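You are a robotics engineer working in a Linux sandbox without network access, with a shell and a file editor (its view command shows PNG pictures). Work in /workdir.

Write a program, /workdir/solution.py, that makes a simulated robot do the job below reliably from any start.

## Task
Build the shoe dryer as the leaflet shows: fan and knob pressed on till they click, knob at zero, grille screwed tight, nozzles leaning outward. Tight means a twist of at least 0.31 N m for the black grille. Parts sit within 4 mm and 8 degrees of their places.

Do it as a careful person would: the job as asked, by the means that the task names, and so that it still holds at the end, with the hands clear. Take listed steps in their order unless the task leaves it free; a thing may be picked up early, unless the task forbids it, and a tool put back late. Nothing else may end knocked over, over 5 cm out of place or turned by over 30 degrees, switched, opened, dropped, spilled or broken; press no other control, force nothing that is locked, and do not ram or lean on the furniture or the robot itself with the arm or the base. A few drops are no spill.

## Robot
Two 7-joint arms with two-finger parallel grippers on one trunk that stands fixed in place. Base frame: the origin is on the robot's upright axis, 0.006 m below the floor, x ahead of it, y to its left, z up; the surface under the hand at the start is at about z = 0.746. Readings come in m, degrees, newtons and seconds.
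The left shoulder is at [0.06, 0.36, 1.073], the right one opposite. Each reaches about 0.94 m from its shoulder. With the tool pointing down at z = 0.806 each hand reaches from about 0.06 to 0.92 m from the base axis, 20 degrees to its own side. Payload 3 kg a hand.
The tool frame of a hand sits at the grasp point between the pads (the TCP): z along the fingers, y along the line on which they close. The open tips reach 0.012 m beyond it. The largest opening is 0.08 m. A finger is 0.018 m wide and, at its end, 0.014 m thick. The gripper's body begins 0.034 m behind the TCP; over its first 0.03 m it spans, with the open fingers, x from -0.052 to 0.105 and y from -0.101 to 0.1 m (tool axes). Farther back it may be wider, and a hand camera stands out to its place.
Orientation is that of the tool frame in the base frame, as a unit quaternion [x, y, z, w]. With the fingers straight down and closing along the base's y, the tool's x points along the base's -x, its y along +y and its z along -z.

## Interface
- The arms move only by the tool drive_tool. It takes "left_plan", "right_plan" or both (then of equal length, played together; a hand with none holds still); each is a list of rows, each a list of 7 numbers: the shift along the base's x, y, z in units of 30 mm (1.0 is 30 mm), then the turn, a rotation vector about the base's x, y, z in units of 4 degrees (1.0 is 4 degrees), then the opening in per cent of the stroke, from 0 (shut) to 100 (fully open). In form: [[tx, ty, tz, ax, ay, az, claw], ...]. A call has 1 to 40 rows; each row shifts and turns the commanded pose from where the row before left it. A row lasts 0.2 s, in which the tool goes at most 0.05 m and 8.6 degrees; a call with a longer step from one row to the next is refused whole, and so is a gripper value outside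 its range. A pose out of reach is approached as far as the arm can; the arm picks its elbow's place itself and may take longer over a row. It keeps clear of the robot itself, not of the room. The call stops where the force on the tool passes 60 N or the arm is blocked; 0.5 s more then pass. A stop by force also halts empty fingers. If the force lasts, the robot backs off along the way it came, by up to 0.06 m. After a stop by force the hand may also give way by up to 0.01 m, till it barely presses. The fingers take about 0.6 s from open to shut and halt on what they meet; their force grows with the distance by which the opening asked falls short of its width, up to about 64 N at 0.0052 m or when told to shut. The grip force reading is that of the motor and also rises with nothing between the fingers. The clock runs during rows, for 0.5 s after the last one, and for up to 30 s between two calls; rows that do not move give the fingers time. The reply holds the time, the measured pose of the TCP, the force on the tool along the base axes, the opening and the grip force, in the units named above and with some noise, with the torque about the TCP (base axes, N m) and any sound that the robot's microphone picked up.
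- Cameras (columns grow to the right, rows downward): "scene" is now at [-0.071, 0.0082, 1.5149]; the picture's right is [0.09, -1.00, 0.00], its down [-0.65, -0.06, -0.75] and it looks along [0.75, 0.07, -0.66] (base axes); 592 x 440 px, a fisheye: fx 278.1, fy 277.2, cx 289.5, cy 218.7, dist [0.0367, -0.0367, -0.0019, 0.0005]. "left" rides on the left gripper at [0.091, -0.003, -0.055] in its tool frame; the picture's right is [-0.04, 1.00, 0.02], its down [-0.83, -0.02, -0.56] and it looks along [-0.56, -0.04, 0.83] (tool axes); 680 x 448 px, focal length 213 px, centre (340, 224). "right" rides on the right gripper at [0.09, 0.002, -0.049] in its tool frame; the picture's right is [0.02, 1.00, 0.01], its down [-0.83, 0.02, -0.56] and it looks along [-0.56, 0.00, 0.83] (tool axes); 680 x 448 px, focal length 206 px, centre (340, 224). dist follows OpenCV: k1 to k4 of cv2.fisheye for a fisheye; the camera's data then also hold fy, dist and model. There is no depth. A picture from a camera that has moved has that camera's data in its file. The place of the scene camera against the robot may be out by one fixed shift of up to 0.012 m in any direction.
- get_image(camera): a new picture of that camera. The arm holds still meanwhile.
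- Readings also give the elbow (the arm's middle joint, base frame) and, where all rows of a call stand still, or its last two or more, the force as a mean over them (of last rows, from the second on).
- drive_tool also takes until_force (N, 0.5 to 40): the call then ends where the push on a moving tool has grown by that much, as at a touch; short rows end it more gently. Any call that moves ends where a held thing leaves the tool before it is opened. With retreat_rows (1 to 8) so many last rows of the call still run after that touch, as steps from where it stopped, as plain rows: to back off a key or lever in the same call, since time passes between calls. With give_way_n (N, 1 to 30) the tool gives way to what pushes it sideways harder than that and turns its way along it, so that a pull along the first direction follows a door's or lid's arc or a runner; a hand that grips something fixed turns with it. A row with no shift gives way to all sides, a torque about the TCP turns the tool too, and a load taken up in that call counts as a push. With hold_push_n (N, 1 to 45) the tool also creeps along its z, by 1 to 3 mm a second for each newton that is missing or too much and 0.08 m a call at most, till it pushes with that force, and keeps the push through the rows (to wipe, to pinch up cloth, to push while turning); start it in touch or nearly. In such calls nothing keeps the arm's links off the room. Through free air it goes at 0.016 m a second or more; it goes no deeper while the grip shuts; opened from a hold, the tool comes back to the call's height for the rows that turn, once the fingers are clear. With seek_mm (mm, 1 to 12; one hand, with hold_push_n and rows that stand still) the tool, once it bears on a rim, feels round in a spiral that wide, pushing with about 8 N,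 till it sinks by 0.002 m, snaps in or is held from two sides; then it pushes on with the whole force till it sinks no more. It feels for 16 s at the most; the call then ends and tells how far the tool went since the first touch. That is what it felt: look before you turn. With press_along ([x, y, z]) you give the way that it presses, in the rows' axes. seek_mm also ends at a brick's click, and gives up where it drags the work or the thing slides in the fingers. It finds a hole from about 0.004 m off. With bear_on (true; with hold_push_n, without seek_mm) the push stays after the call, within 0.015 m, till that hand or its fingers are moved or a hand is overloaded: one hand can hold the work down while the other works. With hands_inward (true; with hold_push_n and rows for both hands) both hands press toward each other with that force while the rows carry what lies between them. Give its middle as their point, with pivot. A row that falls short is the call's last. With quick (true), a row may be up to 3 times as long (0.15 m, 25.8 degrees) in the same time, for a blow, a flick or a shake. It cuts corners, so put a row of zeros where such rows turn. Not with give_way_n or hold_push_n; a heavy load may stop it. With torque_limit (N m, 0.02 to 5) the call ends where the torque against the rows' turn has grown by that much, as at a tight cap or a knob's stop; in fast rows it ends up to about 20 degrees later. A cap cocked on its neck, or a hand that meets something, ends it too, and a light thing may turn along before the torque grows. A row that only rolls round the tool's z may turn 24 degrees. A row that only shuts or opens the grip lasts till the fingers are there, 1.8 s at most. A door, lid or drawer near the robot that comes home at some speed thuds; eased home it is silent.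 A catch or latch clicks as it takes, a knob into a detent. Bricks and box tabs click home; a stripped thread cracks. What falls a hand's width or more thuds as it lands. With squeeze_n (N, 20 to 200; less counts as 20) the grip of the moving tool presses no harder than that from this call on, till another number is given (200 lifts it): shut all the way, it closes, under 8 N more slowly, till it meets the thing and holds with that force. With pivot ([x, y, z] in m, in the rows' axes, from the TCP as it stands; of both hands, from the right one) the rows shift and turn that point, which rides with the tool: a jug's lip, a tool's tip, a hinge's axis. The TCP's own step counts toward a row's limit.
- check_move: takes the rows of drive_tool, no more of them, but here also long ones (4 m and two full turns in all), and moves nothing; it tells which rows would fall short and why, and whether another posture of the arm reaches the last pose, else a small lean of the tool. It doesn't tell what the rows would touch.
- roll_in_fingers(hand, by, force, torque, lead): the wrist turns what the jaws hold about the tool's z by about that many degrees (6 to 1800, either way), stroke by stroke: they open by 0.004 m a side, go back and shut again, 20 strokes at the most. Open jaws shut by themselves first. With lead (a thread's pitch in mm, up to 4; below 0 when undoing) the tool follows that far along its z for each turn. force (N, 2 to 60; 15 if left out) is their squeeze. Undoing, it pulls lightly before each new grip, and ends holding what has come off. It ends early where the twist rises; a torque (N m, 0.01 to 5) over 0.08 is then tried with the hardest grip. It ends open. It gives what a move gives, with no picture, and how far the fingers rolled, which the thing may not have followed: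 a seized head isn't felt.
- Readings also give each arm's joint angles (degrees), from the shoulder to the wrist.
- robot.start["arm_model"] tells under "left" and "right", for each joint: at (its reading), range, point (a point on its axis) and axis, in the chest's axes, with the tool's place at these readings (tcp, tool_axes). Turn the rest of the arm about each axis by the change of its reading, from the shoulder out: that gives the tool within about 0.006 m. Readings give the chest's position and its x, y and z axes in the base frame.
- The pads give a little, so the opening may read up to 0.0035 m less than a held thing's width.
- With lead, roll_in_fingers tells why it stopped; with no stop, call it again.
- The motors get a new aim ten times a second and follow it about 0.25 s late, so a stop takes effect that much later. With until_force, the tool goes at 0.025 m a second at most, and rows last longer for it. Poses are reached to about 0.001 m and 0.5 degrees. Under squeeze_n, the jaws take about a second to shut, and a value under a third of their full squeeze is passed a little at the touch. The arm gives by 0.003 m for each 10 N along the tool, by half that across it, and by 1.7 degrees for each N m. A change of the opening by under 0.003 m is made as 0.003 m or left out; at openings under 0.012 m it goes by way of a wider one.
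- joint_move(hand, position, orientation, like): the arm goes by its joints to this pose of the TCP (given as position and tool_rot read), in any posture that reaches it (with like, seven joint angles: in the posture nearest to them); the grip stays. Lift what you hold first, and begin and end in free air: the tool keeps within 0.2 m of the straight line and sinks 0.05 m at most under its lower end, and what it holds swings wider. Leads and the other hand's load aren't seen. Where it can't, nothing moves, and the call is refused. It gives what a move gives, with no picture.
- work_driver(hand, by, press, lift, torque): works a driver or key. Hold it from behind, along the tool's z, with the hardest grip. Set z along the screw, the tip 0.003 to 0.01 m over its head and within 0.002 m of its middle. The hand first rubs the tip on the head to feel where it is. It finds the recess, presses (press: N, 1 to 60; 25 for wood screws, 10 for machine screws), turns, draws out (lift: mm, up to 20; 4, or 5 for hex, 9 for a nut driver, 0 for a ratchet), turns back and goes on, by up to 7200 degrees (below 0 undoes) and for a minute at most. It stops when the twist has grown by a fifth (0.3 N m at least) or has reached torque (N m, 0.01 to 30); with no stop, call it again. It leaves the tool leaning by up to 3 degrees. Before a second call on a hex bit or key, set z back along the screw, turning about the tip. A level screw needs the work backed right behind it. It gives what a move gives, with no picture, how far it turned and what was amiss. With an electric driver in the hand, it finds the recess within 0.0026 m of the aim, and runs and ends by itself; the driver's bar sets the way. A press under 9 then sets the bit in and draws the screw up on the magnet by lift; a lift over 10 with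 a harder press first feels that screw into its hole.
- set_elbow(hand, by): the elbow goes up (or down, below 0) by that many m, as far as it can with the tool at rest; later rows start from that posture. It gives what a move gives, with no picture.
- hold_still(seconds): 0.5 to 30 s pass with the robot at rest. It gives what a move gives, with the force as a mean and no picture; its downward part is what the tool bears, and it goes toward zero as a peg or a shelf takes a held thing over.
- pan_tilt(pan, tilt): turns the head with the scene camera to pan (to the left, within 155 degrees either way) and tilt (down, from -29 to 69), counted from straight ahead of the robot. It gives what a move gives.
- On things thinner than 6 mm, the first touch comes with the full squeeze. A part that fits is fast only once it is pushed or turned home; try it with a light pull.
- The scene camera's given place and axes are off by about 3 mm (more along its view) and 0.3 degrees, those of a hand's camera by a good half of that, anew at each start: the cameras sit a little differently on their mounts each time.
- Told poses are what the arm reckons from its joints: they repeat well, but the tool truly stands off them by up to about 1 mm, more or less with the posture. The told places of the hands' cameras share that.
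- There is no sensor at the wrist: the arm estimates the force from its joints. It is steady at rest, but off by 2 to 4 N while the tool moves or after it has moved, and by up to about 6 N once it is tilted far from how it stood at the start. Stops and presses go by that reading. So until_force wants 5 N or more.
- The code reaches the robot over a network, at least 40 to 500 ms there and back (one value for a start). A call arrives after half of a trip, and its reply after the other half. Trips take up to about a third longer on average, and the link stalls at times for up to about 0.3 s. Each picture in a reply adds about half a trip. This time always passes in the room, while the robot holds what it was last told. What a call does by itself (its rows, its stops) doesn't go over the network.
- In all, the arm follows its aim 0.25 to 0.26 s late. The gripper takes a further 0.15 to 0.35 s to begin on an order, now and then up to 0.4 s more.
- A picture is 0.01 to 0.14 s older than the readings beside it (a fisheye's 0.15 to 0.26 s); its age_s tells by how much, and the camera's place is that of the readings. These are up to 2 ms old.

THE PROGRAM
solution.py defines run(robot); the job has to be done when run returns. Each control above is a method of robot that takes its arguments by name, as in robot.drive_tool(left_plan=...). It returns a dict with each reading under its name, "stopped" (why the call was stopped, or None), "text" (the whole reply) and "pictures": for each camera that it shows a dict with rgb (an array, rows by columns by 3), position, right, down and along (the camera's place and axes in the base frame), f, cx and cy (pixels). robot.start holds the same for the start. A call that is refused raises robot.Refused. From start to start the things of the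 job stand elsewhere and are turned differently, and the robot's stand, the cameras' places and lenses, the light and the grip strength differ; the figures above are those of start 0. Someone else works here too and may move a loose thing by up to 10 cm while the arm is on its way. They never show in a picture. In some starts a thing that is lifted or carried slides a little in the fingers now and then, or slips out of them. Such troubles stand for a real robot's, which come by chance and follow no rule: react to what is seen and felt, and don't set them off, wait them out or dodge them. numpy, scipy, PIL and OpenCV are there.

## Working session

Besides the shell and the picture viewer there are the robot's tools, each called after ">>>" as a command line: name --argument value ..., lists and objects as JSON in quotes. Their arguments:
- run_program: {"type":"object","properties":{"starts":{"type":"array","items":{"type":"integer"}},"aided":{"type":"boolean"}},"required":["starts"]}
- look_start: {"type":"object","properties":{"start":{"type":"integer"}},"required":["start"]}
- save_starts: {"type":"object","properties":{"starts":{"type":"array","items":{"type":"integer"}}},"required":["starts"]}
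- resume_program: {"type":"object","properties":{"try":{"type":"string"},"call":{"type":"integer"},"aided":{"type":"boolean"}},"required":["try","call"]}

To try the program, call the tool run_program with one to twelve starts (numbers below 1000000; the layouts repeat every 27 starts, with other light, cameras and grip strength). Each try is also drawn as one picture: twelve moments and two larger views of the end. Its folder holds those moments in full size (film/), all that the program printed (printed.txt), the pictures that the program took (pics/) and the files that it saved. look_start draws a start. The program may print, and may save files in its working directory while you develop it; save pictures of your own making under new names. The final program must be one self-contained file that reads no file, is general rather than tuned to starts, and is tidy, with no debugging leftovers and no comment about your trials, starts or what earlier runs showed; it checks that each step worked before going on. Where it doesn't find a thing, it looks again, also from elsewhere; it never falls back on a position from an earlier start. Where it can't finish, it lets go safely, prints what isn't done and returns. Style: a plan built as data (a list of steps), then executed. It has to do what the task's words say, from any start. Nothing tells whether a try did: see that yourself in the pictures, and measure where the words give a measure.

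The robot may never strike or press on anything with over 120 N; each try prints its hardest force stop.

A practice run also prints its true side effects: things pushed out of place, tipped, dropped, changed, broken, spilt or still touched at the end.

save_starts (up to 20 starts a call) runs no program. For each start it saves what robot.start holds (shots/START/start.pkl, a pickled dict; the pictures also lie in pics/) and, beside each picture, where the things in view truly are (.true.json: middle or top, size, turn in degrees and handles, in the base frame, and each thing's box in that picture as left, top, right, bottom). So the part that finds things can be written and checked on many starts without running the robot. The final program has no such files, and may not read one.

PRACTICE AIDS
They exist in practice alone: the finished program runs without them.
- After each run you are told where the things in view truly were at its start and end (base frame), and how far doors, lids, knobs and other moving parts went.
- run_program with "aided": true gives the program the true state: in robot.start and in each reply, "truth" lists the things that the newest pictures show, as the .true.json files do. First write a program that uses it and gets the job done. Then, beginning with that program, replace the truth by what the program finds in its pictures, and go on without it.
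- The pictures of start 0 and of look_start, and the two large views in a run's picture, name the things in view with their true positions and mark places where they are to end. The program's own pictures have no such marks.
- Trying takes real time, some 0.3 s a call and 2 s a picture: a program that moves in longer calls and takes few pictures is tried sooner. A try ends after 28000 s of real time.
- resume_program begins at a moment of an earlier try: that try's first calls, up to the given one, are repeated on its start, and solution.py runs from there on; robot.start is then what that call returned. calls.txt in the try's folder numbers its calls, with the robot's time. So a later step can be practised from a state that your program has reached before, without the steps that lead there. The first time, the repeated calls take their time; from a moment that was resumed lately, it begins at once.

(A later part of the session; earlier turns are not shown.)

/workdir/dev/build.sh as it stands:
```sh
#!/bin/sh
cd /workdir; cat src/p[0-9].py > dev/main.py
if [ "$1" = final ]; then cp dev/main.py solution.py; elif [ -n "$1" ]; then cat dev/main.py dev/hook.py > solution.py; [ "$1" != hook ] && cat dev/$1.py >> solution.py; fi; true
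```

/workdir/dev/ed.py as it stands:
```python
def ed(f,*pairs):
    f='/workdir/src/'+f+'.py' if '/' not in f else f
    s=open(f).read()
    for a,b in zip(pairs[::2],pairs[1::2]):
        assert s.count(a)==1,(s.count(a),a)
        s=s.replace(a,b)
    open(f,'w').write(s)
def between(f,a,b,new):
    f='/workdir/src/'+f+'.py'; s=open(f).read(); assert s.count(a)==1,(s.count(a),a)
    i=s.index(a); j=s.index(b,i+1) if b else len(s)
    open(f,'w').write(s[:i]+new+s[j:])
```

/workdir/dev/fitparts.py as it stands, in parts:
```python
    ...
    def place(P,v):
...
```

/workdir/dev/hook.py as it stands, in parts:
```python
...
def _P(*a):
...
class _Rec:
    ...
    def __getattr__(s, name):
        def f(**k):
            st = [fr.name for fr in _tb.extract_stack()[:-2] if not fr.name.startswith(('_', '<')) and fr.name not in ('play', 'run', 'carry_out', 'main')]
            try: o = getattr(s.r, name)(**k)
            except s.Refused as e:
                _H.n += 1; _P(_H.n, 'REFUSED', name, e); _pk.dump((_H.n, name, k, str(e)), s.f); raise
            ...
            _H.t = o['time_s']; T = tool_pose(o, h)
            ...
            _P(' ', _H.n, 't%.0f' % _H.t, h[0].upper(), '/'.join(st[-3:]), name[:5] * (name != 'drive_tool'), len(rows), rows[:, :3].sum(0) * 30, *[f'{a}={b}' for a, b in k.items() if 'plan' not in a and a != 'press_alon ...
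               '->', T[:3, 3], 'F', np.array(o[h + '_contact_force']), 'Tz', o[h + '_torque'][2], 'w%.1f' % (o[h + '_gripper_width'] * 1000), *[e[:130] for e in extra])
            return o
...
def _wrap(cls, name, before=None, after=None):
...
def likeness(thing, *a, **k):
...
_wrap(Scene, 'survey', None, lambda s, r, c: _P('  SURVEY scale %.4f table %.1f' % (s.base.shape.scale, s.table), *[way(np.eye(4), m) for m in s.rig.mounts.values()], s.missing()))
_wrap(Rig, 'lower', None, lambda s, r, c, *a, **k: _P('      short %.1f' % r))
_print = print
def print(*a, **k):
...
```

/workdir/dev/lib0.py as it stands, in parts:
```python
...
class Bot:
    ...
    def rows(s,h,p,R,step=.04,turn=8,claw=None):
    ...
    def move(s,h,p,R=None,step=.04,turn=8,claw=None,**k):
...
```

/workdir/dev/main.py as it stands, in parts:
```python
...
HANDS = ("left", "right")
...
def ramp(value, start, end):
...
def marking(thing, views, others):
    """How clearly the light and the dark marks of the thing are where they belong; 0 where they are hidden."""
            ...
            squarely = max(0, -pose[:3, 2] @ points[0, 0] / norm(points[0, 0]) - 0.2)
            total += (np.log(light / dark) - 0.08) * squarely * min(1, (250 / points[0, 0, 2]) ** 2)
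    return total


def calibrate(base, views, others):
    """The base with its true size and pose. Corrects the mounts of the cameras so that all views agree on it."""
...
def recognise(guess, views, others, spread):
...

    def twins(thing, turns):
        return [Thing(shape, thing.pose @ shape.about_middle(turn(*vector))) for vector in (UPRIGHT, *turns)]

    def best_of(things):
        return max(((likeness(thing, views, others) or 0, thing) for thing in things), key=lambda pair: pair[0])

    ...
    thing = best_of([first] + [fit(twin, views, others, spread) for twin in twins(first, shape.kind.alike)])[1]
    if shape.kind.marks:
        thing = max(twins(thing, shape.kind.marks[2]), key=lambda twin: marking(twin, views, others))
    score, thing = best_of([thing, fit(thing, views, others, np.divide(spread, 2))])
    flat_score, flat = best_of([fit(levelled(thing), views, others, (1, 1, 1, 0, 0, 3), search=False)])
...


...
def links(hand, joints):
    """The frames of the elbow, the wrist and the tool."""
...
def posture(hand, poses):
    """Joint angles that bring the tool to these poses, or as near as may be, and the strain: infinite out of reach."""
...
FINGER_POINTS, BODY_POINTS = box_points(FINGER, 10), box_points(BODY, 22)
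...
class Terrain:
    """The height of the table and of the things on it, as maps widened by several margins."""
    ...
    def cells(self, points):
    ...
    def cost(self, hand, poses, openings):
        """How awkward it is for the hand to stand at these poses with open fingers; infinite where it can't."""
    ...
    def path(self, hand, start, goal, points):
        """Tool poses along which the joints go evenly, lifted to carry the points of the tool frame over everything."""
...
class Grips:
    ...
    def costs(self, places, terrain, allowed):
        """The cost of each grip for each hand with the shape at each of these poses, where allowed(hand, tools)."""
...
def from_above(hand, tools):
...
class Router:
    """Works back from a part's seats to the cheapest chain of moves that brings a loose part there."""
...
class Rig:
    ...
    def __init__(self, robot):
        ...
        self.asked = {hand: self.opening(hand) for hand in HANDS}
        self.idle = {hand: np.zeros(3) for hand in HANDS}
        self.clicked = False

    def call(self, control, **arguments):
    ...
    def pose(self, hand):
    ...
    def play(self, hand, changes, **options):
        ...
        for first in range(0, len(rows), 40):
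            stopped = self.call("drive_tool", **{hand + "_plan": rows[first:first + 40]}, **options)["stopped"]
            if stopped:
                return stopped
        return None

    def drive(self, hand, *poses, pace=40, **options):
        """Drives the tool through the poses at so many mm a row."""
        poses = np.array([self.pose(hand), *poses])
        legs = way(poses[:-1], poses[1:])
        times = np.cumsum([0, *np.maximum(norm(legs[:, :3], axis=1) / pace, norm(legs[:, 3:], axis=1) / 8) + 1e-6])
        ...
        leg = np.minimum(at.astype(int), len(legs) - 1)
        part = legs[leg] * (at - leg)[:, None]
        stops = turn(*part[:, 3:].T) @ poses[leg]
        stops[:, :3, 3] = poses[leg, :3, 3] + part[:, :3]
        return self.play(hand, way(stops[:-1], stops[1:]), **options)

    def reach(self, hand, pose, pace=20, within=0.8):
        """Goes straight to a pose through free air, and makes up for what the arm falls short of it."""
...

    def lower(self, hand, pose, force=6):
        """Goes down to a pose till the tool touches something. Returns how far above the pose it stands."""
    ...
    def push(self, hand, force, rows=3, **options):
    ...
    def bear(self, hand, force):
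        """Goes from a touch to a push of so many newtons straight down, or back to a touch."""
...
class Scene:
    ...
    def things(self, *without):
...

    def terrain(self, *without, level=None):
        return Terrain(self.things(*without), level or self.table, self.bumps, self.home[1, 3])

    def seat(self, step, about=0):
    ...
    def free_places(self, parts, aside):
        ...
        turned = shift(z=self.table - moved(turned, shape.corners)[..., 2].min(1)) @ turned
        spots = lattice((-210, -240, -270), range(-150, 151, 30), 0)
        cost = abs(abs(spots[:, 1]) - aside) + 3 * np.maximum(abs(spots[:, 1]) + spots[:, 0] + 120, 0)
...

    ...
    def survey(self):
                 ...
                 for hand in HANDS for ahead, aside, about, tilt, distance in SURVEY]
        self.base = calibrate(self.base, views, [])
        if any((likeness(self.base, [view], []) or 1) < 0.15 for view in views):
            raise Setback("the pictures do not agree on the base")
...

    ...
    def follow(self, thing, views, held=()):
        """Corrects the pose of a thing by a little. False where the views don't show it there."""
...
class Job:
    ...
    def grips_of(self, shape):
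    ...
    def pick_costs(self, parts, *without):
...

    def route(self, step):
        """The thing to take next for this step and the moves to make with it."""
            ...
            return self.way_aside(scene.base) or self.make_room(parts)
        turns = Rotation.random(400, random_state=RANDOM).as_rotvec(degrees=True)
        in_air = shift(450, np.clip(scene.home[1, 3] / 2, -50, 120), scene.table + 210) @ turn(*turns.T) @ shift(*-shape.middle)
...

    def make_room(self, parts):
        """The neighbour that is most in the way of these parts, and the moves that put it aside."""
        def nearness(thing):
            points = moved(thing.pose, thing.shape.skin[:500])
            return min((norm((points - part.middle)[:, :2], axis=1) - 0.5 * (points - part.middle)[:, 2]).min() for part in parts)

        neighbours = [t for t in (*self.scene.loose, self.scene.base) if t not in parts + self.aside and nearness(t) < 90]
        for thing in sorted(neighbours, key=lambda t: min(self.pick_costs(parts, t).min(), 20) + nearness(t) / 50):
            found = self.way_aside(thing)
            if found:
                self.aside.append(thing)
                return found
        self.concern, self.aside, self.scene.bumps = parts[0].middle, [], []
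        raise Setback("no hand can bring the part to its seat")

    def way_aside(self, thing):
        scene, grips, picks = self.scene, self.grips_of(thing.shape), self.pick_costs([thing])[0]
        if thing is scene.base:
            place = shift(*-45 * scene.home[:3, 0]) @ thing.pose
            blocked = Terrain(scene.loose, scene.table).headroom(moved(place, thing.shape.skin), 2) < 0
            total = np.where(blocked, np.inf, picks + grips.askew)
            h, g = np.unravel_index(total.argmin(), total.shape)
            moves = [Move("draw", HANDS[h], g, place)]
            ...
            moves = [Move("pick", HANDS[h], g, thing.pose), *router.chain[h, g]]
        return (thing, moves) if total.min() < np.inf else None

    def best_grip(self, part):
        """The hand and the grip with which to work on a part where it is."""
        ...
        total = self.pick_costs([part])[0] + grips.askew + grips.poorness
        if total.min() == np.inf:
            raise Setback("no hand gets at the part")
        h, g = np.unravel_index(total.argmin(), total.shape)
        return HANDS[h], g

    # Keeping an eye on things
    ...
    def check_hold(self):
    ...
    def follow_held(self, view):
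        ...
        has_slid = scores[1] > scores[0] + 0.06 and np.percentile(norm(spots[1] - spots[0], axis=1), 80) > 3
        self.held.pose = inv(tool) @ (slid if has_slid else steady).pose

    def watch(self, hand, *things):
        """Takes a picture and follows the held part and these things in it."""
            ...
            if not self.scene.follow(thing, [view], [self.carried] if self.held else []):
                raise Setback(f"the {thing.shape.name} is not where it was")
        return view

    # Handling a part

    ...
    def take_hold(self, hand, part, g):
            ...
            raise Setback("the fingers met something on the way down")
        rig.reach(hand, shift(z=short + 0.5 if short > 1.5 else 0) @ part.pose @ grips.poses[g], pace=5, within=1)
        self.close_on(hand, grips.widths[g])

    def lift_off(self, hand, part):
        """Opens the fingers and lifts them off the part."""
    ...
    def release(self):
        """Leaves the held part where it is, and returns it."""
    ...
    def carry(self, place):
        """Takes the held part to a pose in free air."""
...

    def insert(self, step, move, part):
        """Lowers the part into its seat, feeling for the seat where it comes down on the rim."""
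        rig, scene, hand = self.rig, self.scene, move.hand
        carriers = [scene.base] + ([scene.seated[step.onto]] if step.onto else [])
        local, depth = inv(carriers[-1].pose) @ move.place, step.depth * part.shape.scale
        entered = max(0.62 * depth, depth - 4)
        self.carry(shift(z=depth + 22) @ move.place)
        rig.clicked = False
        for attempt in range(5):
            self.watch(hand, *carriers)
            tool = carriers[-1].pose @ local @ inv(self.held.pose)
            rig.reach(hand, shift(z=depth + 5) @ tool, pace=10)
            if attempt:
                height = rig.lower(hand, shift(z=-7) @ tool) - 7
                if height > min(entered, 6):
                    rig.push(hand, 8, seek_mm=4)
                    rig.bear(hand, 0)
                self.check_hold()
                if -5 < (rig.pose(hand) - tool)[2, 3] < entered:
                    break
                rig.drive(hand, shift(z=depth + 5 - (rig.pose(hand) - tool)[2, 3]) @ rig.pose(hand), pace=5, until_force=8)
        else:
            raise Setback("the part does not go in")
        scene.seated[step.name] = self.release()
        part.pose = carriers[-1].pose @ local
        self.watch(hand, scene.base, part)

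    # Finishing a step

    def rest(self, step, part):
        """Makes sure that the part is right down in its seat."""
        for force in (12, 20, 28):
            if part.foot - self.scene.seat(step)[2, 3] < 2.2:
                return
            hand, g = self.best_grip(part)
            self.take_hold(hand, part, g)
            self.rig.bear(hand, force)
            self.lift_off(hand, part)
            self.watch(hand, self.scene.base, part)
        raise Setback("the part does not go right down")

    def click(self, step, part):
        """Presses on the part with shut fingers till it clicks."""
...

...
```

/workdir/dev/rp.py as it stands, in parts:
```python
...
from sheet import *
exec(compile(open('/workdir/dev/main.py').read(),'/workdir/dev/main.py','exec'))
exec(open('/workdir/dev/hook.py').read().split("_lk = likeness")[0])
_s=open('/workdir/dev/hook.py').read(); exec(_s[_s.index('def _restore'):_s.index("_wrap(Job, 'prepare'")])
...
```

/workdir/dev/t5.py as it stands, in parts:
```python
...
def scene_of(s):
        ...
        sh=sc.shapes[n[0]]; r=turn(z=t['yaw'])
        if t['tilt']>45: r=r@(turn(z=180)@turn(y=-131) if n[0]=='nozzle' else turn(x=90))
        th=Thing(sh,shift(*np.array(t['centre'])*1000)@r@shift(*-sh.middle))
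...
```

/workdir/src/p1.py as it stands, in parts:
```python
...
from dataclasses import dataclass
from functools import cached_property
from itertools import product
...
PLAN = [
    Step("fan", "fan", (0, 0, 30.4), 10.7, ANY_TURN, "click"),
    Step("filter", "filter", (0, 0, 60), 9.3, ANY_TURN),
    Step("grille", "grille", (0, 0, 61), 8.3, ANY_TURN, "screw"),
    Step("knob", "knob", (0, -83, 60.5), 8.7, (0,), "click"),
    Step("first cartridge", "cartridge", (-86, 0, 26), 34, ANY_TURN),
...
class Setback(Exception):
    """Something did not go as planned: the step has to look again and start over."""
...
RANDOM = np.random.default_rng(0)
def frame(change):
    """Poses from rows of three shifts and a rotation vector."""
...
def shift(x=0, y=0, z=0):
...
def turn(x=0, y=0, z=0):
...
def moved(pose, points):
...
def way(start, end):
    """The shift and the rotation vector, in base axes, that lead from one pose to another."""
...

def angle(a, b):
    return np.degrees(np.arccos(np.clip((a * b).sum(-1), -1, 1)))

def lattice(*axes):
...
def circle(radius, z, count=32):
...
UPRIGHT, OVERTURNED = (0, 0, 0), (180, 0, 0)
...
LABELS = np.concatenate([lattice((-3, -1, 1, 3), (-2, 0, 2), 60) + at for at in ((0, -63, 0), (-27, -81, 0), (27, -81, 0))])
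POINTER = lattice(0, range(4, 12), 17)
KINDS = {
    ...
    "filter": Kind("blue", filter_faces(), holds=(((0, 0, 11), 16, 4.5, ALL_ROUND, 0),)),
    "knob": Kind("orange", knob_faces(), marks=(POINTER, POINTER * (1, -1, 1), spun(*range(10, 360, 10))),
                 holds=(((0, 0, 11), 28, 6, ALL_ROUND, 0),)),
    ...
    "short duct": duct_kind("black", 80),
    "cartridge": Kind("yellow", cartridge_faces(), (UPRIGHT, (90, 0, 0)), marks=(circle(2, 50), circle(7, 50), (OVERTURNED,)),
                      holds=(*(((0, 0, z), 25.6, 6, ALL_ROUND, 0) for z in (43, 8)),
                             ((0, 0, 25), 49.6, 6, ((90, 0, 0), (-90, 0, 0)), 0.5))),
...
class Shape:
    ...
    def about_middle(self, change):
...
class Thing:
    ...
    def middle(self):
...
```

View /workdir/view/a.png

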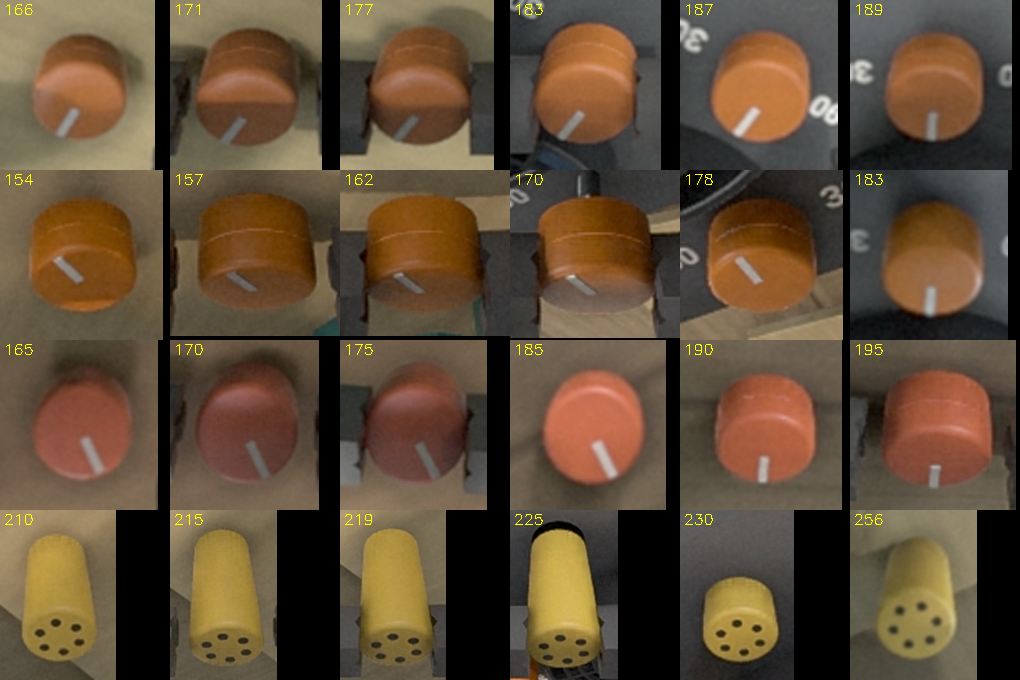

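```bash
cd /workdir/dev && cat > /tmp/e.py <<'E'
import sys; sys.path.insert(0,'/workdir/dev')
from ed import *
ed('p1','''def angle(a, b):''','''def nudged(pose, change):
    """The pose after a shift and a turn about its own origin, both in base axes."""
    origin = shift(*np.moveaxis(pose[..., :3, 3], -1, 0))
    return origin @ frame(change) @ inv(origin) @ pose


def angle(a, b):''',
'POINTER = lattice(0, range(4, 12), 17)','POINTER = lattice((-0.3, 0.3), range(5, 12), 17)',
'POINTER * (1, -1, 1)','POINTER * (12, 1, 1)',
'''(UPRIGHT, (90, 0, 0)), marks=(circle(2, 50), circle(7, 50), (OVERTURNED,)),
''','''(UPRIGHT, (90, 0, 0), OVERTURNED),
                      marks=(circle(2.5, 50), circle(7, 50), (OVERTURNED,)),
''')
ed('p2','''- 0.08) * squarely * min(1, (250 / points[0, 0, 2]) ** 2)
    return total
''','''- 0.12) * squarely * min(1, (250 / points[0, 0, 2]) ** 2)
    return total


def twins(thing, turns):
    return [thing] + [Thing(thing.shape, thing.pose @ thing.shape.about_middle(turn(*vector))) for vector in turns]


def as_marked(thing, views, others, bias):
    """The thing, turned so that its marks are where the pictures show them."""
    marks = thing.shape.kind.marks
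    return max(twins(thing, marks[2]), key=lambda twin: marking(twin, views, others) + bias(twin)) if marks else thing
''','''    def twins(thing, turns):
        return [Thing(shape, thing.pose @ shape.about_middle(turn(*vector))) for vector in (UPRIGHT, *turns)]

''','','''    if shape.kind.marks:
        thing = max(twins(thing, shape.kind.marks[2]), key=lambda twin: marking(twin, views, others))
''','''    thing = as_marked(thing, views, others, lambda twin: 0.2 * twin.pose[2, 2])
''')
ed('p4','''        self.idle = {hand: np.zeros(3) for hand in HANDS}
''','''        self.aim = {hand: self.pose(hand) for hand in HANDS}  # the commanded pose, which the measured one wavers about
        self.idle = {hand: np.zeros(3) for hand in HANDS}     # what the force reads without a touch
''','''            stopped = self.call("drive_tool", **{hand + "_plan": rows[first:first + 40]}, **options)["stopped"]
''','''            stopped = self.call("drive_tool", **{hand + "_plan": rows[first:first + 40]}, **options)["stopped"]
            lag = way(self.pose(hand), reduce(nudged, changes[first:first + 40], self.aim[hand]))
            self.aim[hand] = nudged(self.pose(hand), 0.75 * lag * (not stopped and norm(lag) < 2))
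''','''        poses = np.array([self.pose(hand), *poses])
''','''        poses = np.array([self.aim[hand], *poses])
''','''        part = legs[leg] * (at - leg)[:, None]
        stops = turn(*part[:, 3:].T) @ poses[leg]
        stops[:, :3, 3] = poses[leg, :3, 3] + part[:, :3]
''','''        stops = nudged(poses[leg], legs[leg] * (at - leg)[:, None])
''','''    def reach(self, hand, pose, pace=20, within=0.8):''','''    def reach(self, hand, pose, pace=20, within=1.1):''',
'pace=5, within=1)','pace=5)',
'''        self.base = calibrate(self.base, views, [])
''','''        self.base = calibrate(as_marked(self.base, views, [], lambda twin: 0), views, [])
''',
'''        self.held.pose = inv(tool) @ (slid if has_slid else steady).pose
''','''        part = slid if has_slid else steady
        try:
            self.check_marks(part, view, others)
        finally:
            self.held.pose = inv(tool) @ part.pose

    def check_marks(self, part, view, others):
        marked = as_marked(part, [view], others, lambda twin: 0.04 * (norm(way(part.pose, twin.pose)[3:]) < 15))
        misread, part.pose = norm(way(part.pose, marked.pose)[3:]) > 15, marked.pose
        if misread:
            self.concern = None
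            raise Setback(f"the {part.shape.name} is turned another way than it seemed")
''',
'''                raise Setback(f"the {thing.shape.name} is not where it was")
''','''                raise Setback(f"the {thing.shape.name} is not where it was")
            if thing in self.scene.loose:
                self.check_marks(thing, view, self.scene.things(thing))
''')
ed('p1','from functools import cached_property','from functools import cached_property, reduce')
between('p4','    def route(self, step):','        turns = Rotation.random','''    def forethought(self, step):
        """Yields the things that have to be brought nearer while the dryer is still low."""
        scene, to_come = self.scene, [s for s in PLAN if s.name not in self.scene.seated]
        parts = [Thing(scene.shapes[s.kind], scene.seat(s, s.turns[0])) for s in to_come]
        bare, built = scene.terrain(*scene.loose), scene.terrain(*scene.loose, plus=parts)
        if any(Router(self.grips_of(p.shape), "insert", [p.pose], bare).cost.min() > 3 for s, p in zip(to_come, parts) if s.onto):
            yield scene.base
        if parts[to_come.index(step)].top > scene.base.top + 50:
            yield from (part for part in sorted(scene.loose, key=lambda part: part.middle[0]) if part not in self.aside
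                        and self.grips_of(part.shape).costs([part.pose], built, from_above).min() > 4)

    def route(self, step):
        """The thing to take next for this step and the moves to make with it."""
        scene, shape = self.scene, self.scene.shapes[step.kind]
        parts = [thing for thing in scene.loose if thing.shape is shape]
        if not parts:
            raise Setback("the part is not to be seen")
        for found in filter(None, map(self.way_aside, self.forethought(step))):
            return found
        seats = scene.seat(step, step.turns)
        if shape.kind.reversible:
            seats = np.concatenate([seats, seats @ shape.about_middle(turn(*OVERTURNED))])
        router = Router(self.grips_of(shape), "insert", seats, scene.terrain())
''')
ed('p4','''        for thing in sorted(neighbours, key=lambda t: min(self.pick_costs(parts, t).min(), 20) + nearness(t) / 50):
            found = self.way_aside(thing)
            if found:
                self.aside.append(thing)
                return found
''','''        neighbours.sort(key=lambda thing: min(self.pick_costs(parts, thing).min(), 20) + nearness(thing) / 50)
        for found in filter(None, map(self.way_aside, neighbours)):
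            return found
''','''        return (thing, moves) if total.min() < np.inf else None
''','''        if total.min() == np.inf:
            return None
        self.aside.append(thing)
        return thing, moves
''','''    def terrain(self, *without, level=None):
        return Terrain(self.things(*without), level''','''    def terrain(self, *without, plus=(), level=None):
        return Terrain([*self.things(*without), *plus], level''',
'''            total = np.where(blocked, np.inf, picks + grips.askew)
''','''            total = np.where(blocked or place[0, 3] < 560, np.inf, picks + grips.askew)
''')
between('p4','    def insert(self','    def click(self','''    def insert(self, step, move, part):
        """Lowers the part into its seat. On the rim of a firm seat it feels its way, on a wobbly one it tries close by."""
        rig, scene, hand = self.rig, self.scene, move.hand
        carriers = [scene.base] + ([scene.seated[step.onto]] if step.onto else [])
        local, depth = inv(carriers[-1].pose) @ move.place, step.depth * part.shape.scale
        entered = max(0.62 * depth, depth - 4)
        self.carry(shift(z=depth + 22) @ move.place)
        rig.clicked = False
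        for attempt in range(30 if step.onto else 5):
            self.watch(hand, *carriers)
            tool = shift(*RANDOM.normal(0, 0.8 * ramp(attempt, 1, 6), 2)) @ carriers[-1].pose @ local @ inv(self.held.pose)
            rig.reach(hand, shift(z=depth + 5) @ tool, pace=10)
            if attempt:
                if rig.lower(hand, shift(z=-7) @ tool) - 7 > entered and not step.onto:
                    rig.push(hand, 8, seek_mm=4)
                    rig.bear(hand, 0)
                self.check_hold()
                if -5 < (rig.pose(hand) - tool)[2, 3] < entered:
                    break
                rig.drive(hand, shift(z=depth + 5 - (rig.pose(hand) - tool)[2, 3]) @ rig.pose(hand), pace=5, until_force=8)
        else:
            raise Setback("the part does not go in")
        for force in (12, 20, 30):
            if (rig.pose(hand) - tool)[2, 3] > 2.2 and step.finish == "rest":
                rig.bear(hand, force)
        height = max(0, (rig.pose(hand) - tool)[2, 3])
        scene.seated[step.name] = self.release()
        part.pose = shift(z=height) @ carriers[-1].pose @ local
        self.gauge(step, hand, part)

    # Finishing a step

    def gauge(self, step, hand, part):
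        """Sees how high a part stands in its seat."""
        scene = self.scene
        view, others = self.watch(hand, scene.base), scene.things(part)
        heights = np.arange(0, step.depth, 1.5) + scene.seat(step)[2, 3] - part.foot
        part.pose = max(shift(z=heights) @ part.pose, key=lambda pose: (
            likeness(Thing(part.shape, pose), [view], others, coloured=False) or 0) - 0.001 * pose[2, 3])
        if not scene.follow(part, [view]):
            raise Setback("the part is not in its seat")

    def rest(self, step, part):
        """Makes sure that the part is right down in its seat."""
        for force in (15, 30, 45, None):
            if part.foot - self.scene.seat(step)[2, 3] < 2.5:
                return
            if force:
                hand, g = self.best_grip(part)
                self.take_hold(hand, part, g)
                self.rig.bear(hand, force)
                self.lift_off(hand, part)
                self.gauge(step, hand, part)
        raise Setback("the part does not go right down")

''')
ed('/workdir/dev/t5.py',"else turn(x=90))","else turn(x=90)@turn(z=90*('duct' in n[0] and t['centre'][2]-B['foot_top_z'][0]>.016)))")
ed('/workdir/dev/hook.py',"'w%.1f' % (o[h + '_gripper_width'] * 1000), ","'w%.1f' % (o[h + '_gripper_width'] * 1000), 'E%.0f' % norm(links(h, posture(h, T)[0])[0][:3, 3] - np.array(o[h + '_elbow']) * 1000), ",
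"_wrap(Rig, 'lower'","_wrap(Job, 'gauge', None, lambda s, r, c, step, hand, part: _P('      gauge %.1f' % (part.foot - s.scene.seat(step)[2, 3])))\n_wrap(Rig, 'lower'")
E
python /tmp/e.py && ./build.sh hook && time python t5.py 2 3 4 6 23 5 22 1 | cut -c1-400
```

```text
2 [743.  20.]: | fan <base> dR0 pR0 iR0 | kno <nozz> pL0 sL0 pL0 iL0 | car <long> pR0 sR0 pR0 iR0 | sho <nozz> pL70 sL70 pR0 iR0 | noz FAIL  its seat 31s
3 [670. 129.]: | lon <nozz> pL5 sL5 pL25 iL25 8s
4 [749. -88.]: | fan <base> dR0 pR0 iR0 | kno <nozz> pL0 sL0 pL20 iL20 | car pR40 hL64 iL10 | lon <nozz> pL58 sL58 pR10 iR10 | noz pL55 sL55 pR0 iR0 | noz pL55 iL55 27s
6 [735. 123.]: | noz pL25 iL25 | noz pL55 sL55 pR0 iR0 | noz FAIL  its seat 18s
23 [659. 297.]: | kno <nozz> pL0 sL0 pL0 iL0 | car <long> pR15 sR15 pR5 sR5 pR30 hL42 iL0 | lon pR40 sR50 pL5 iL5 | lon pR30 hL50 iL0 50s
5 [736.  21.]: | fan <base> dL0 pR0 iR0 | gri pR30 iR30 | kno pL30 sL30 pL0 iL0 | car <long> pR10 sR10 pR40 sR40 pL0 iL0 | lon pR25 iR25 | noz pL25 iL25 | sho pR40 iR40 | sho pR40 hL58 iL5 | noz pL25 iL25 31s
22 [726.  34.]: | fan <base> dL0 pR0 iR0 | kno <nozz> pL0 sL0 pL0 iL0 | lon pR30 iR30 | sho pR35 sR35 pL0 iL0 22s
1 [712.  96.]: | kno <nozz> pL0 sL0 pL0 iL0 | lon pL35 iL35 | noz pL48 iL48 21s
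real	1m46.754s
user	3m26.480s
sys	0m1.440s
```

```bash
cd /workdir/dev && cat > /tmp/a.py <<'E'
import sys; sys.path.insert(0,'/workdir/dev')
from t7 import *
for s,xy in ((6,(880,370)),(2,(909,209))):
    j=scene_of(s); sc=j.scene; p=min(sc.loose,key=lambda t:norm(t.middle[:2]-xy)); g=j.grips_of(p.shape); t=sc.terrain(*sc.loose,level=p.foot)
    T=p.pose@g.poses; q,c=posture('left',T)
    for k in np.flatnonzero((g.widths<25)&from_above('left',T)&(T[:,0,2]>.3)):
        B=moved(T[k],BODY_POINTS); hr=B[:,2]-t.maps[6][t.cells(B)]
        print(s,k,T[k,:3,2]*100,T[k,2,0].round(1),q[k].round(),c[k].round(1),hr.min().round(),BODY_POINTS[hr.argmin()].round())
E
python /tmp/a.py | sed 's/  */ /g'
```

```text
6 450 [ 89.7 34.1 -28. ] -0.8 [ -2. 57. 78. 139. 35. -115.] inf -14.0 [106. -22. -39.]
6 451 [ 85.7 38.1 -34.6] -0.7 [ -2. 57. 77. 130. 32. -107.] 1.3 -8.0 [106. -22. -39.]
6 452 [ 81. 41.9 -41. ] -0.7 [ -2. 57. 76. 119. 31. -97.] 0.9 -5.0 [ 10. -102. -100.]
6 453 [ 75.8 45.3 -47. ] -0.7 [ -2. 58. 75. 109. 30. -88.] 0.7 -5.0 [ -10. -102. -100.]
6 454 [ 69.9 48.4 -52.7] -0.6 [ -2. 58. 75. 98. 31. -78.] 0.6 -5.0 [ 31. -102. -100.]
6 455 [ 63.5 51.1 -57.9] -0.6 [ -3. 58. 74. 87. 33. -69.] 0.5 -7.0 [ 10. -102. -100.]
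6 484 [ 63.5 51.1 -57.9] 0.6 [ -3. 58. 74. 87. 33. 111.] 0.6 -7.0 [ -10. 102. -100.]
6 485 [ 69.9 48.4 -52.7] 0.6 [ -2. 58. 75. 98. 31. 102.] 0.6 -5.0 [ -31. 102. -100.]
6 486 [ 75.8 45.3 -47. ] 0.7 [ -2. 58. 75. 109. 30. 92.] 0.7 -5.0 [ 10. 102. -100.]
6 487 [ 81. 41.9 -41. ] 0.7 [ -2. 57. 76. 119. 31. 83.] 0.7 -5.0 [ -10. 102. -100.]
6 488 [ 85.7 38.1 -34.6] 0.7 [ -2. 57. 77. 130. 32. 73.] 0.7 -2.0 [ 31. 102. -100.]
6 489 [ 89.7 34.1 -28. ] 0.8 [ -2. 57. 78. 139. 35. 65.] 0.9 -8.0 [ 31. 102. -100.]
2 478 [ 94.2 -18.7 -28. ] -0.8 [ -11. 67. 59. -178. 20. 215.] inf -16.0 [106. -22. -39.]
2 479 [ 92.9 -13.1 -34.6] -0.7 [ -10. 69. 54. 171. 13. -134.] inf -18.0 [ -31. -102. -55.]
2 480 [ 90.9 -7.4 -41. ] -0.7 [ -9. 70. 50. 151. 8. -114.] inf -15.0 [ -31. -102. -55.]
2 481 [ 88.3 -1.7 -47. ] -0.7 [ -9. 72. 46. 95. 7. -58.] inf -16.0 [ -21. -101. -60.]
2 482 [ 84.9 4. -52.7] -0.6 [ -9. 72. 48. 75. 10. -39.] inf -21.0 [ -21. -101. -47.]
2 483 [ 80.9 9.7 -57.9] -0.6 [ -8. 68. 57. 85. 12. -49.] inf -21.0 [ -10. -102. -55.]
2 484 [ 76.3 15.3 -62.8] -0.5 [ -9. 67. 61. 79. 16. -45.] 1.3 -19.0 [ -10. -102. -55.]
2 516 [ 76.3 15.3 -62.8] 0.5 [ -9. 67. 61. 79. 16. 135.] 1.4 -19.0 [ 10. 102. -55.]
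2 517 [ 80.9 9.7 -57.9] 0.6 [ -8. 68. 57. 85. 12. 131.] inf -21.0 [ 10. 102. -55.]
2 518 [ 84.9 4. -52.7] 0.6 [ -9. 72. 48. 75. 10. 141.] inf -21.0 [ 21. 101. -47.]
2 519 [ 88.3 -1.7 -47. ] 0.7 [ -9. 72. 46. 95. 7. 122.] inf -16.0 [ 21. 101. -60.]
2 520 [ 90.9 -7.4 -41. ] 0.7 [ -9. 70. 50. 151. 8. 66.] inf -15.0 [ 31. 102. -55.]
2 521 [ 92.9 -13.1 -34.6] 0.7 [-10. 69. 54. 171. 13. 46.] inf -18.0 [ 31. 102. -55.]
2 522 [ 94.2 -18.7 -28. ] 0.8 [ -11. 67. 59. -178. 20. 35.] inf -14.0 [ 21. 101. -34.]
```

```bash
cd /workdir/dev && cat > /tmp/e.py <<'E'
import sys; sys.path.insert(0,'/workdir/dev')
from ed import *
between('p4','    def forethought(self','    def route(self','''    def in_the_way(self, parts, further=True):
        """Yields the things that bar the most open grip on any of these parts, and then those that hem them in."""
        scene = self.scene
        near = [t for t in (*scene.loose, scene.base) if t not in parts and min(norm(t.middle - p.middle) for p in parts) < 350]
        free = self.pick_costs(parts, *near)
        bars = [np.isinf(self.pick_costs(parts, *(t for t in near if t is not thing))) for thing in near]
        best = np.argmin(free + sum(bar * (8 if t in (scene.base, *self.aside) else 4) for t, bar in zip(near, bars)))
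        barring = [thing for thing, bar in zip(near, bars) if bar.flat[best] and free.flat[best] < np.inf]
        yield from barring
        for thing in barring if further else ():
            yield from self.in_the_way([thing], further=False)

    def forethought(self, step):
        """Yields the things that have to be moved while the dryer is still low."""
        scene, to_come = self.scene, [s for s in PLAN if s.name not in self.scene.seated]
        parts = [Thing(scene.shapes[s.kind], scene.seat(s, s.turns[0])) for s in to_come]
        bare, built = scene.terrain(*scene.loose), scene.terrain(*scene.loose, plus=parts)
        if any(Router(self.grips_of(p.shape), "insert", [p.pose], bare).cost.min() > 3 for s, p in zip(to_come, parts) if s.onto):
            yield scene.base
        for part in scene.loose if parts[to_come.index(step)].top > scene.base.top + 50 else ():
            now, later = (self.grips_of(part.shape).costs([part.pose], terrain, from_above).min() for terrain in (bare, built))
            if later >= max(4, now + 1) and part not in self.aside:
                yield part
                yield from self.in_the_way([part])

''')
between('p4','    def make_room(self','    def way_aside(self','''    def make_room(self, parts):
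        for found in filter(None, map(self.way_aside, self.in_the_way(parts))):
            return found
        self.concern, self.aside, self.scene.bumps = parts[0].middle, [], []
        raise Setback("no hand can bring the part to its seat")

''')
ed('p4','''    def way_aside(self, thing):
''','''    def way_aside(self, thing):
        """The thing and the moves that bring it to the free front of the table; None where there are none."""
''','''blocked or place[0, 3] < 560,''','''blocked or place[0, 3] < scene.home[0, 3] - 110,''',
'''        if total.min() == np.inf:
            return None
        self.aside''','''        if total.min() == np.inf or self.aside.count(thing) > 1:
            return None
        self.aside''',
'lattice((-210, -240, -270), range(-150, 151, 30), 0)','lattice(range(-300, -200, 30), range(-180, 181, 30), 0)')
E
python /tmp/e.py && ./build.sh hook && time python t5.py 2 6 4 23 24 16 25 7 | cut -c1-400
```

```text
2 [743.  20.]: | fan <base> dR0 pR0 iR0 | kno <nozz> pL0 sL0 pL0 iL0 | car <long> pR0 sR0 pR0 iR0 | lon <base> dR0 <nozz> pL51 sL51 pL0 iL0 | noz pL70 sL70 pR0 iR0 27s
6 [735. 123.]: | kno <nozz> pL0 sL0 pL0 iL0 | lon <base> dR0 <nozz> pL55 sL55 pL20 iL20 | noz pL55 iL55 20s
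4 [749. -88.]: | fan <base> dR0 pR0 iR0 | kno <nozz> pL0 sL0 pL20 iL20 | car pR40 hL50 iL10 | lon <nozz> pL58 sL58 pR10 iR10 | noz pL55 sL55 pL0 iL0 | noz pL55 iL55 26s
23 [659. 297.]: | kno <nozz> pL0 sL0 pL0 iL0 | car <long> pR15 sR15 pR5 sR5 pR10 hL28 iL0 | lon pR40 sR50 pL5 iL5 | lon pR30 hL53 iL0 44s
24 [665. 306.]: | car pR30 sR30 pL10 iL10 | lon <base> dL0 pL10 iL10 | lon pL5 hR37 iR30 | sho pR25 iR25 | noz pL55 sL55 pR0 iR0 33s
16 [674. 245.]: | gri pL40 iL40 | kno pL20 sL20 pR10 iR10 | lon pR30 iR30 11s
25 [646. 284.]: | kno pL30 sL30 pR10 iR10 | car <shor> pL10 sL10 <shor> pL20 sL20 pL30 sL30 pR10 iR10 | lon pL40 iL40 | lon pR30 hL93 iL5 35s
7 [720. 126.]: | car pR0 sR0 pL0 iL0 | car <long> pR5 sR5 <shor> pR0 sR0 pR30 sR30 pL30 hR25 iR0 | lon pR30 iR30 26s
real	1m55.138s
user	3m41.346s
sys	0m1.317s
```

>>> run_program --starts '[19,12,8]' --aided true

```text
start 19: the program ran to its end; ended at 970 s after 779 calls; force stops 0; side effects: none; picture: runs/020_start19/film.png
truly, at the start (base frame, m): shoe dryer base middle [0.681, 0.14, 0.775], turned -89.0 degrees; short black duct middle [0.742, -0.26, 0.782], turned -110.0 degrees; teal nozzle middle [0.786, 0.45, 0.793], turned 84.0 degrees; short black duct middle [0.809, -0.168, 0.782], turned -48.0 degrees; teal nozzle middle [0.716, 0.456, 0.793], turned 84.0 degrees; long white duct middle [0.728, -0.07, 0.81], turned 174.0 degrees; teal nozzle middle [0.776, 0.34, 0.793], turned -96.0 degrees; long white duct middle [0.748, -0.149, 0.81], turned -123.0 degrees; teal nozzle middle [0.705, 0.347, 0.793], turned -96.0 degrees; yellow charcoal cartridge middle [0.68, -0.233, 0.768], turned -88.0 degrees; yellow charcoal cartridge middle [0.619, -0.235, 0.768], turned -88.0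 degrees; blue filter middle [0.594, 0.523, 0.752], turned 113.0 degrees; white fan wheel middle [0.643, -0.132, 0.757], turned -88.0 degrees; black grille middle [0.535, 0.375, 0.761], turned -97.0 degrees; orange timer knob middle [0.653, 0.445, 0.753], turned 92.0 degrees; duct board middle [0.719, -0.166, 0.746], turned -88.0 degrees
truly, at the end (base frame, m): shoe dryer base middle [0.681, 0.14, 0.775], turned -88.0 degrees; short black duct middle [0.612, 0.058, 0.83], turned -88.0 degrees; teal nozzle middle [0.786, 0.517, 0.762], turned 90.0 degrees; short black duct middle [0.608, 0.218, 0.83], turned -87.0 degrees; teal nozzle middle [0.754, 0.049, 0.953], turned -88.0 degrees; long white duct middle [0.75, 0.222, 0.858], turned 92.0 degrees; teal nozzle middle [0.75, 0.235, 0.953], turned 91.0 degrees; long white duct middle [0.753, 0.062, 0.858], turned -88.0 degrees; teal nozzle middle [0.613, 0.045, 0.897], turned -87.0 degrees; yellow charcoal cartridge middle [0.683, 0.06, 0.785], turned 173.0 degrees; yellow charcoal cartridge middle [0.678, 0.221, 0.785], turned -148.0 degrees; blue filter middle [0.681, 0.14, 0.8], turned 76.0 degrees; black grille middle [0.681, 0.14, 0.809], turned -147.0 degrees; orange timer knob middle [0.603, 0.138, 0.801], turned -89.0 degrees
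[478] second high nozzle: the part has left the fingers
[732] second low nozzle: the nozzle is not where it was
[747] second low nozzle: the nozzle is not where it was
[760] second low nozzle: the nozzle is not where it was
[773] second low nozzle: the nozzle is not where it was
[779] Not done: second low nozzle
[779] time 969.9 cpu 80

start 12: the program ran to its end; ended at 769 s after 620 calls; force stops 0; side effects: none; picture: runs/020_start12/film.png
truly, at the start (base frame, m): shoe dryer base middle [0.631, 0.068, 0.783], turned -90.0 degrees; short black duct middle [0.666, -0.198, 0.79], turned -41.0 degrees; teal nozzle middle [0.76, 0.375, 0.801], turned 83.0 degrees; short black duct middle [0.751, -0.068, 0.758], turned 165.0 degrees; teal nozzle middle [0.685, 0.384, 0.801], turned 83.0 degrees; long white duct middle [0.655, -0.133, 0.817], turned -42.0 degrees; teal nozzle middle [0.747, 0.268, 0.801], turned -97.0 degrees; long white duct middle [0.797, -0.326, 0.81], turned 47.0 degrees; teal nozzle middle [0.652, 0.262, 0.801], turned 158.0 degrees; yellow charcoal cartridge middle [0.794, -0.17, 0.768], turned -39.0 degrees; yellow charcoal cartridge middle [0.54, -0.277, 0.776], turned -90.0 degrees; blue filter middle [0.523, 0.44, 0.76], turned -6.0 degrees; white fan wheel middle [0.567, -0.175, 0.765], turned -90.0 degrees; black grille middle [0.479, 0.255, 0.766], turned -19.0 degrees; orange timer knob middle [0.612, 0.398, 0.761], turned -167.0 degrees; nozzle board middle [0.633, 0.336, 0.755], turned -97.0 degrees
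truly, at the end (base frame, m): shoe dryer base middle [0.631, 0.068, 0.783], turned -90.0 degrees; short black duct middle [0.56, 0.148, 0.838], turned -90.0 degrees; teal nozzle middle [0.56, 0.161, 0.904], turned 90.0 degrees; short black duct middle [0.561, -0.012, 0.838], turned 90.0 degrees; teal nozzle middle [0.561, -0.025, 0.904], turned -90.0 degrees; long white duct middle [0.702, 0.149, 0.866], turned -90.0 degrees; teal nozzle middle [0.702, -0.024, 0.96], turned -90.0 degrees; long white duct middle [0.702, -0.011, 0.866], turned 90.0 degrees; teal nozzle middle [0.702, 0.161, 0.96], turned 90.0 degrees; yellow charcoal cartridge middle [0.631, 0.149, 0.793], turned -13.0 degrees; yellow charcoal cartridge middle [0.631, -0.011, 0.794], turned -114.0 degrees; blue filter middle [0.631, 0.068, 0.808], turned -49.0 degrees; black grille middle [0.631, 0.068, 0.817], turned 91.0 degrees; orange timer knob middle [0.554, 0.068, 0.809], turned -96.0 degrees
[482] second short duct: the fingers met something on the way down
[498] second short duct: the fingers met something on the way down
[508] second short duct: no hand can bring the part to its seat
[620] The shoe dryer is built.
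[620] time 769.2 cpu 68

start 8: the program ran to its end; ended at 669 s after 526 calls; force stops 0; side effects: none; picture: runs/020_start8/film.png
truly, at the start (base frame, m): shoe dryer base middle [0.688, 0.002, 0.775], turned -81.0 degrees; short black duct middle [0.868, -0.179, 0.782], turned -121.0 degrees; teal nozzle middle [0.78, 0.444, 0.785], turned 109.0 degrees; short black duct middle [0.823, -0.231, 0.782], turned -178.0 degrees; teal nozzle middle [0.658, 0.373, 0.792], turned 117.0 degrees; long white duct middle [0.856, -0.343, 0.81], turned 149.0 degrees; teal nozzle middle [0.776, 0.313, 0.792], turned -63.0 degrees; long white duct middle [0.865, -0.271, 0.81], turned 90.0 degrees; teal nozzle middle [0.681, 0.26, 0.792], turned 152.0 degrees; yellow charcoal cartridge middle [0.788, -0.401, 0.749], turned 10.0 degrees; yellow charcoal cartridge middle [0.644, -0.334, 0.768], turned -83.0 degrees; blue filter middle [0.547, 0.366, 0.751], turned 103.0 degrees; white fan wheel middle [0.659, -0.229, 0.757], turned -83.0 degrees; black grille middle [0.582, 0.2, 0.76], turned 112.0 degrees; orange timer knob middle [0.58, 0.275, 0.752], turned 160.0 degrees; nozzle board middle [0.641, 0.304, 0.746], turned -63.0 degrees
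truly, at the end (base frame, m): shoe dryer base middle [0.687, 0.002, 0.775], turned -81.0 degrees; short black duct middle [0.629, -0.088, 0.83], turned 99.0 degrees; teal nozzle middle [0.632, -0.101, 0.897], turned -81.0 degrees; short black duct middle [0.605, 0.07, 0.83], turned 99.0 degrees; teal nozzle middle [0.742, 0.104, 0.953], turned 100.0 degrees; long white duct middle [0.745, 0.092, 0.858], turned 100.0 degrees; teal nozzle middle [0.602, 0.082, 0.897], turned 99.0 degrees; long white duct middle [0.769, -0.066, 0.858], turned 99.0 degrees; teal nozzle middle [0.772, -0.079, 0.953], turned -79.0 degrees; yellow charcoal cartridge middle [0.699, -0.078, 0.786], turned 28.0 degrees; yellow charcoal cartridge middle [0.674, 0.081, 0.785], turned -8.0 degrees; blue filter middle [0.687, 0.001, 0.8], turned 62.0 degrees; black grille middle [0.687, 0.002, 0.809], turned 112.0 degrees; orange timer knob middle [0.611, -0.01, 0.801], turned -87.0 degrees
[526] The shoe dryer is built.
[526] time 669.3 cpu 56
```

```bash
cd /workdir; ls runs/020_start8 | grep -v snap | tr '\n' ' '; ls runs/020_start8/film | tr '\n' ' '; echo; for s in 8 12 19; do grep -A200 "STEP knob" runs/020_start$s/log.txt | awk '/STEP first/{exit} {print}' | grep "knob\|snap\|insert/push\|short" | sed -E 's/ +/ /g; s/\[ /[/g' | cut -c1-130; done
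```

```text
calls.txt film film.png log.txt pics printed.txt rec.pkl solution.py 00_0s.png 01_26s.png 02_50s.png 03_102s.png 04_130s.png 05_162s.png 06_211s.png 07_271s.png 08_335s.png 09_436s.png 10_541s.png 11_669s.png 
== STEP knob 0 call 163 t 250.0 cpu 33
 ROUTE knob [579.8 275.4 751.1] pick right g304 lean10 insert right g304 lean10
 follow knob 0.51 [0.5 -0.4 -0.1 -0. 0. 0.6] err [0.3 0. -1. ] yaw 3 tilt 0.0/0 
 short 0.4
 follow knob 0.48 [0.3 0.2 -0.1 -0. 0. 1.7] err [0.6 0.2 -1.1] yaw 5 tilt 0.0/0 
 held knob 0.36 0.4 [-0.2 0.7 -0.1 -0. 0. 0. ] err [1.2 -0.1 -0.9] yaw 5 tilt 0.1/0
 held knob 0.53 0.57 [0. 0.1 0. -0. 0. 0. ] err [1.1 0.2 -1.5] yaw 5 tilt 0.1/0
 held knob 0.59 0.65 [-0.3 -0.1 -0.2 -0. 0. 0. ] err [-0.7 0.4 -1. ] yaw 6 tilt 0.1/0
 held knob 0.55 0.62 [0. 0.2 0. 0. 0. -0. ] err [-1.4 0.1 -1. ] yaw 6 tilt 0.1/0
 short 14.1
 194 t292 R insert/push 3 [0. 0. 0.] hold_push_n=7.1 seek_mm=4 -> [610.8 -9.6 808.6] F [1.4 0.7 -1. ] Tz 0.25 w23.9 E51 the right 
 follow knob 0.57 [-0.1 -0. -0.3 -0.1 -0.3 -0.3] err [-0.6 -0.6 -0.5] yaw 5 tilt 0.3/0 
== STEP knob 0 call 216 t 300.5 cpu 31
 ROUTE knob [612.1 398.4 760.2] pick left g160 lean10 insert left g160 lean10
 follow knob 0.75 [0.4 -0.1 -0.1 -0. -0. 1.7] err [0.5 0.3 -0.9] yaw 3 tilt 0.0/0 
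 short -0.2
 follow knob 0.46 [0.6 -0.7 0.1 0.1 0.1 -0.2] err [1.1 -0.4 -0.8] yaw 3 tilt 0.1/0 
 held knob 0.43 0.44 [0. -0. 0. 0. 0. -0.] err [1.1 -0.4 -0.8] yaw 2 tilt 0.1/0
 held knob 0.57 0.6 [-0.1 -0.5 -0. 0. 0. -0. ] err [0.7 -0.4 -0.7] yaw 2 tilt 0.1/0
 held knob 0.6 0.62 [-0.2 0.4 -0.1 0. 0. -0.1] err [1.3 1. -0.9] yaw 2 tilt 0.2/0
 held knob 0.55 0.58 [0.2 -0.2 0.1 0. 0. -0. ] err [0.5 0.8 -0.6] yaw 2 tilt 0.2/0
 short 14.4
 237 t324 L insert/push 3 [0. 0. 0.] hold_push_n=9.1 seek_mm=4 -> [554.3 68.7 817.8] F [-0.7 -3.6 0.2] Tz 0.05 w24.6 E15 the left 
 follow knob 0.57 [0.1 -0.1 0.5 -0.1 0.1 -0.4] err [0.2 -0.2 -0.4] yaw 5 tilt 0.0/0 
 follow knob 0.75 [0. -0.5 -0.3 0.2 -0.1 -0.4] err [0.3 -0.8 -0.8] yaw 4 tilt 0.2/0 
 short 2.7
 short 2.6
 follow knob 0.73 [0. 0.2 1.1 -0. 0. -0. ] err [-0.2 -0.5 -0.1] yaw 5 tilt 0.2/0 
 263 t350 R click/bear 1 [-0.3 -0.3 -1. ] -> [554.4 67.4 829.5] F [-5.1 -3.2 27.8] Tz 0.08 w0.0 E52 heard: snap
== STEP knob 0 call 183 t 253.7 cpu 31
 ROUTE knob [653.6 445.4 752.7] pick left g92 lean30 set_down left g92 lean30
 follow knob 0.51 [-0.2 -0.9 -0.2 -0. -0. 1. ] err [0.4 -0.4 -0.4] yaw -3 tilt 0.1/0 
 short 0.1
 follow knob 0.41 [0.5 -0.1 -0.1 -0. -0. 0.8] err [0.8 -0.5 -0.5] yaw -2 tilt 0.1/0 
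 held knob 0.36 0.39 [0.1 -0.2 0.1 -0. 0. -0. ] err [0. -0.3 -0.6] yaw -2 tilt 0.1/0
 held knob 0.34 0.42 [-0. 0.2 0. -0.1 0. 0. ] err [-0.1 -0.4 -1. ] yaw -2 tilt 0.2/0
 held knob 0.54 0.64 [0.1 -0. 0.1 -0.1 0. -0. ] err [-0.7 0.4 0.2] yaw 1 tilt 0.4/1
 short 8.1
 follow knob 0.71 [0.2 0.6 -0.1 -0. -0. -1.7] err [-0.1 0.9 -0.2] yaw -1 tilt 0.0/0 
 ROUTE knob [411.9 134.9 744.8] pick right g125 lean0 insert right g125 lean0
 follow knob 0.67 [0. -1.1 -0.1 -0. -0. 1. ] err [-0. -0.2 -0.3] yaw 0 tilt 0.1/0 
 short 0.4
 follow knob 0.61 [0.9 0.4 -0. -0. 0.1 -0. ] err [0.9 0.3 -0.3] yaw 0 tilt 0.0/0 
 held knob 0.57 0.67 [0. 0.2 0. -0. 0. -0. ] err [0.9 0.4 -0.4] yaw 0 tilt 0.0/0
 held knob 0.61 0.71 [0.1 0.1 0.1 -0. 0. -0. ] err [1. -0.2 -0.3] yaw 0 tilt 0.0/0
 held knob 0.73 0.8 [-0. -0. -0. -0. 0. -0.] err [0.2 0.2 0.1] yaw -0 tilt 0.3/0
 held knob 0.71 0.78 [-0.2 0.1 -0.1 -0. 0. -0. ] err [0.9 0.5 -0.9] yaw -0 tilt 0.3/0
 short 7.7
 follow knob 0.77 [0. 0.2 -0.2 -0.1 -0.2 -0.2] err [1.1 0.2 -0.8] yaw 0 tilt 0.3/0 
 follow knob 0.81 [0. -0. -0. -0. -0.1 -0.1] err [1. 0.4 -0.8] yaw 0 tilt 0.5/0 
 short 2.5
 short 2.4
 follow knob 0.82 [0. 0.2 1.4 -0.1 0. 0. ] err [-0.2 -0.4 0.6] yaw 0 tilt 0.5/0 
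 253 t330 R click/bear 1 [-0.4 -0.3 -1.3] -> [603.8 138.4 821.1] F [-3.1 -3.5 37.8] Tz 0.19 w0.0 E28 heard: snap
```

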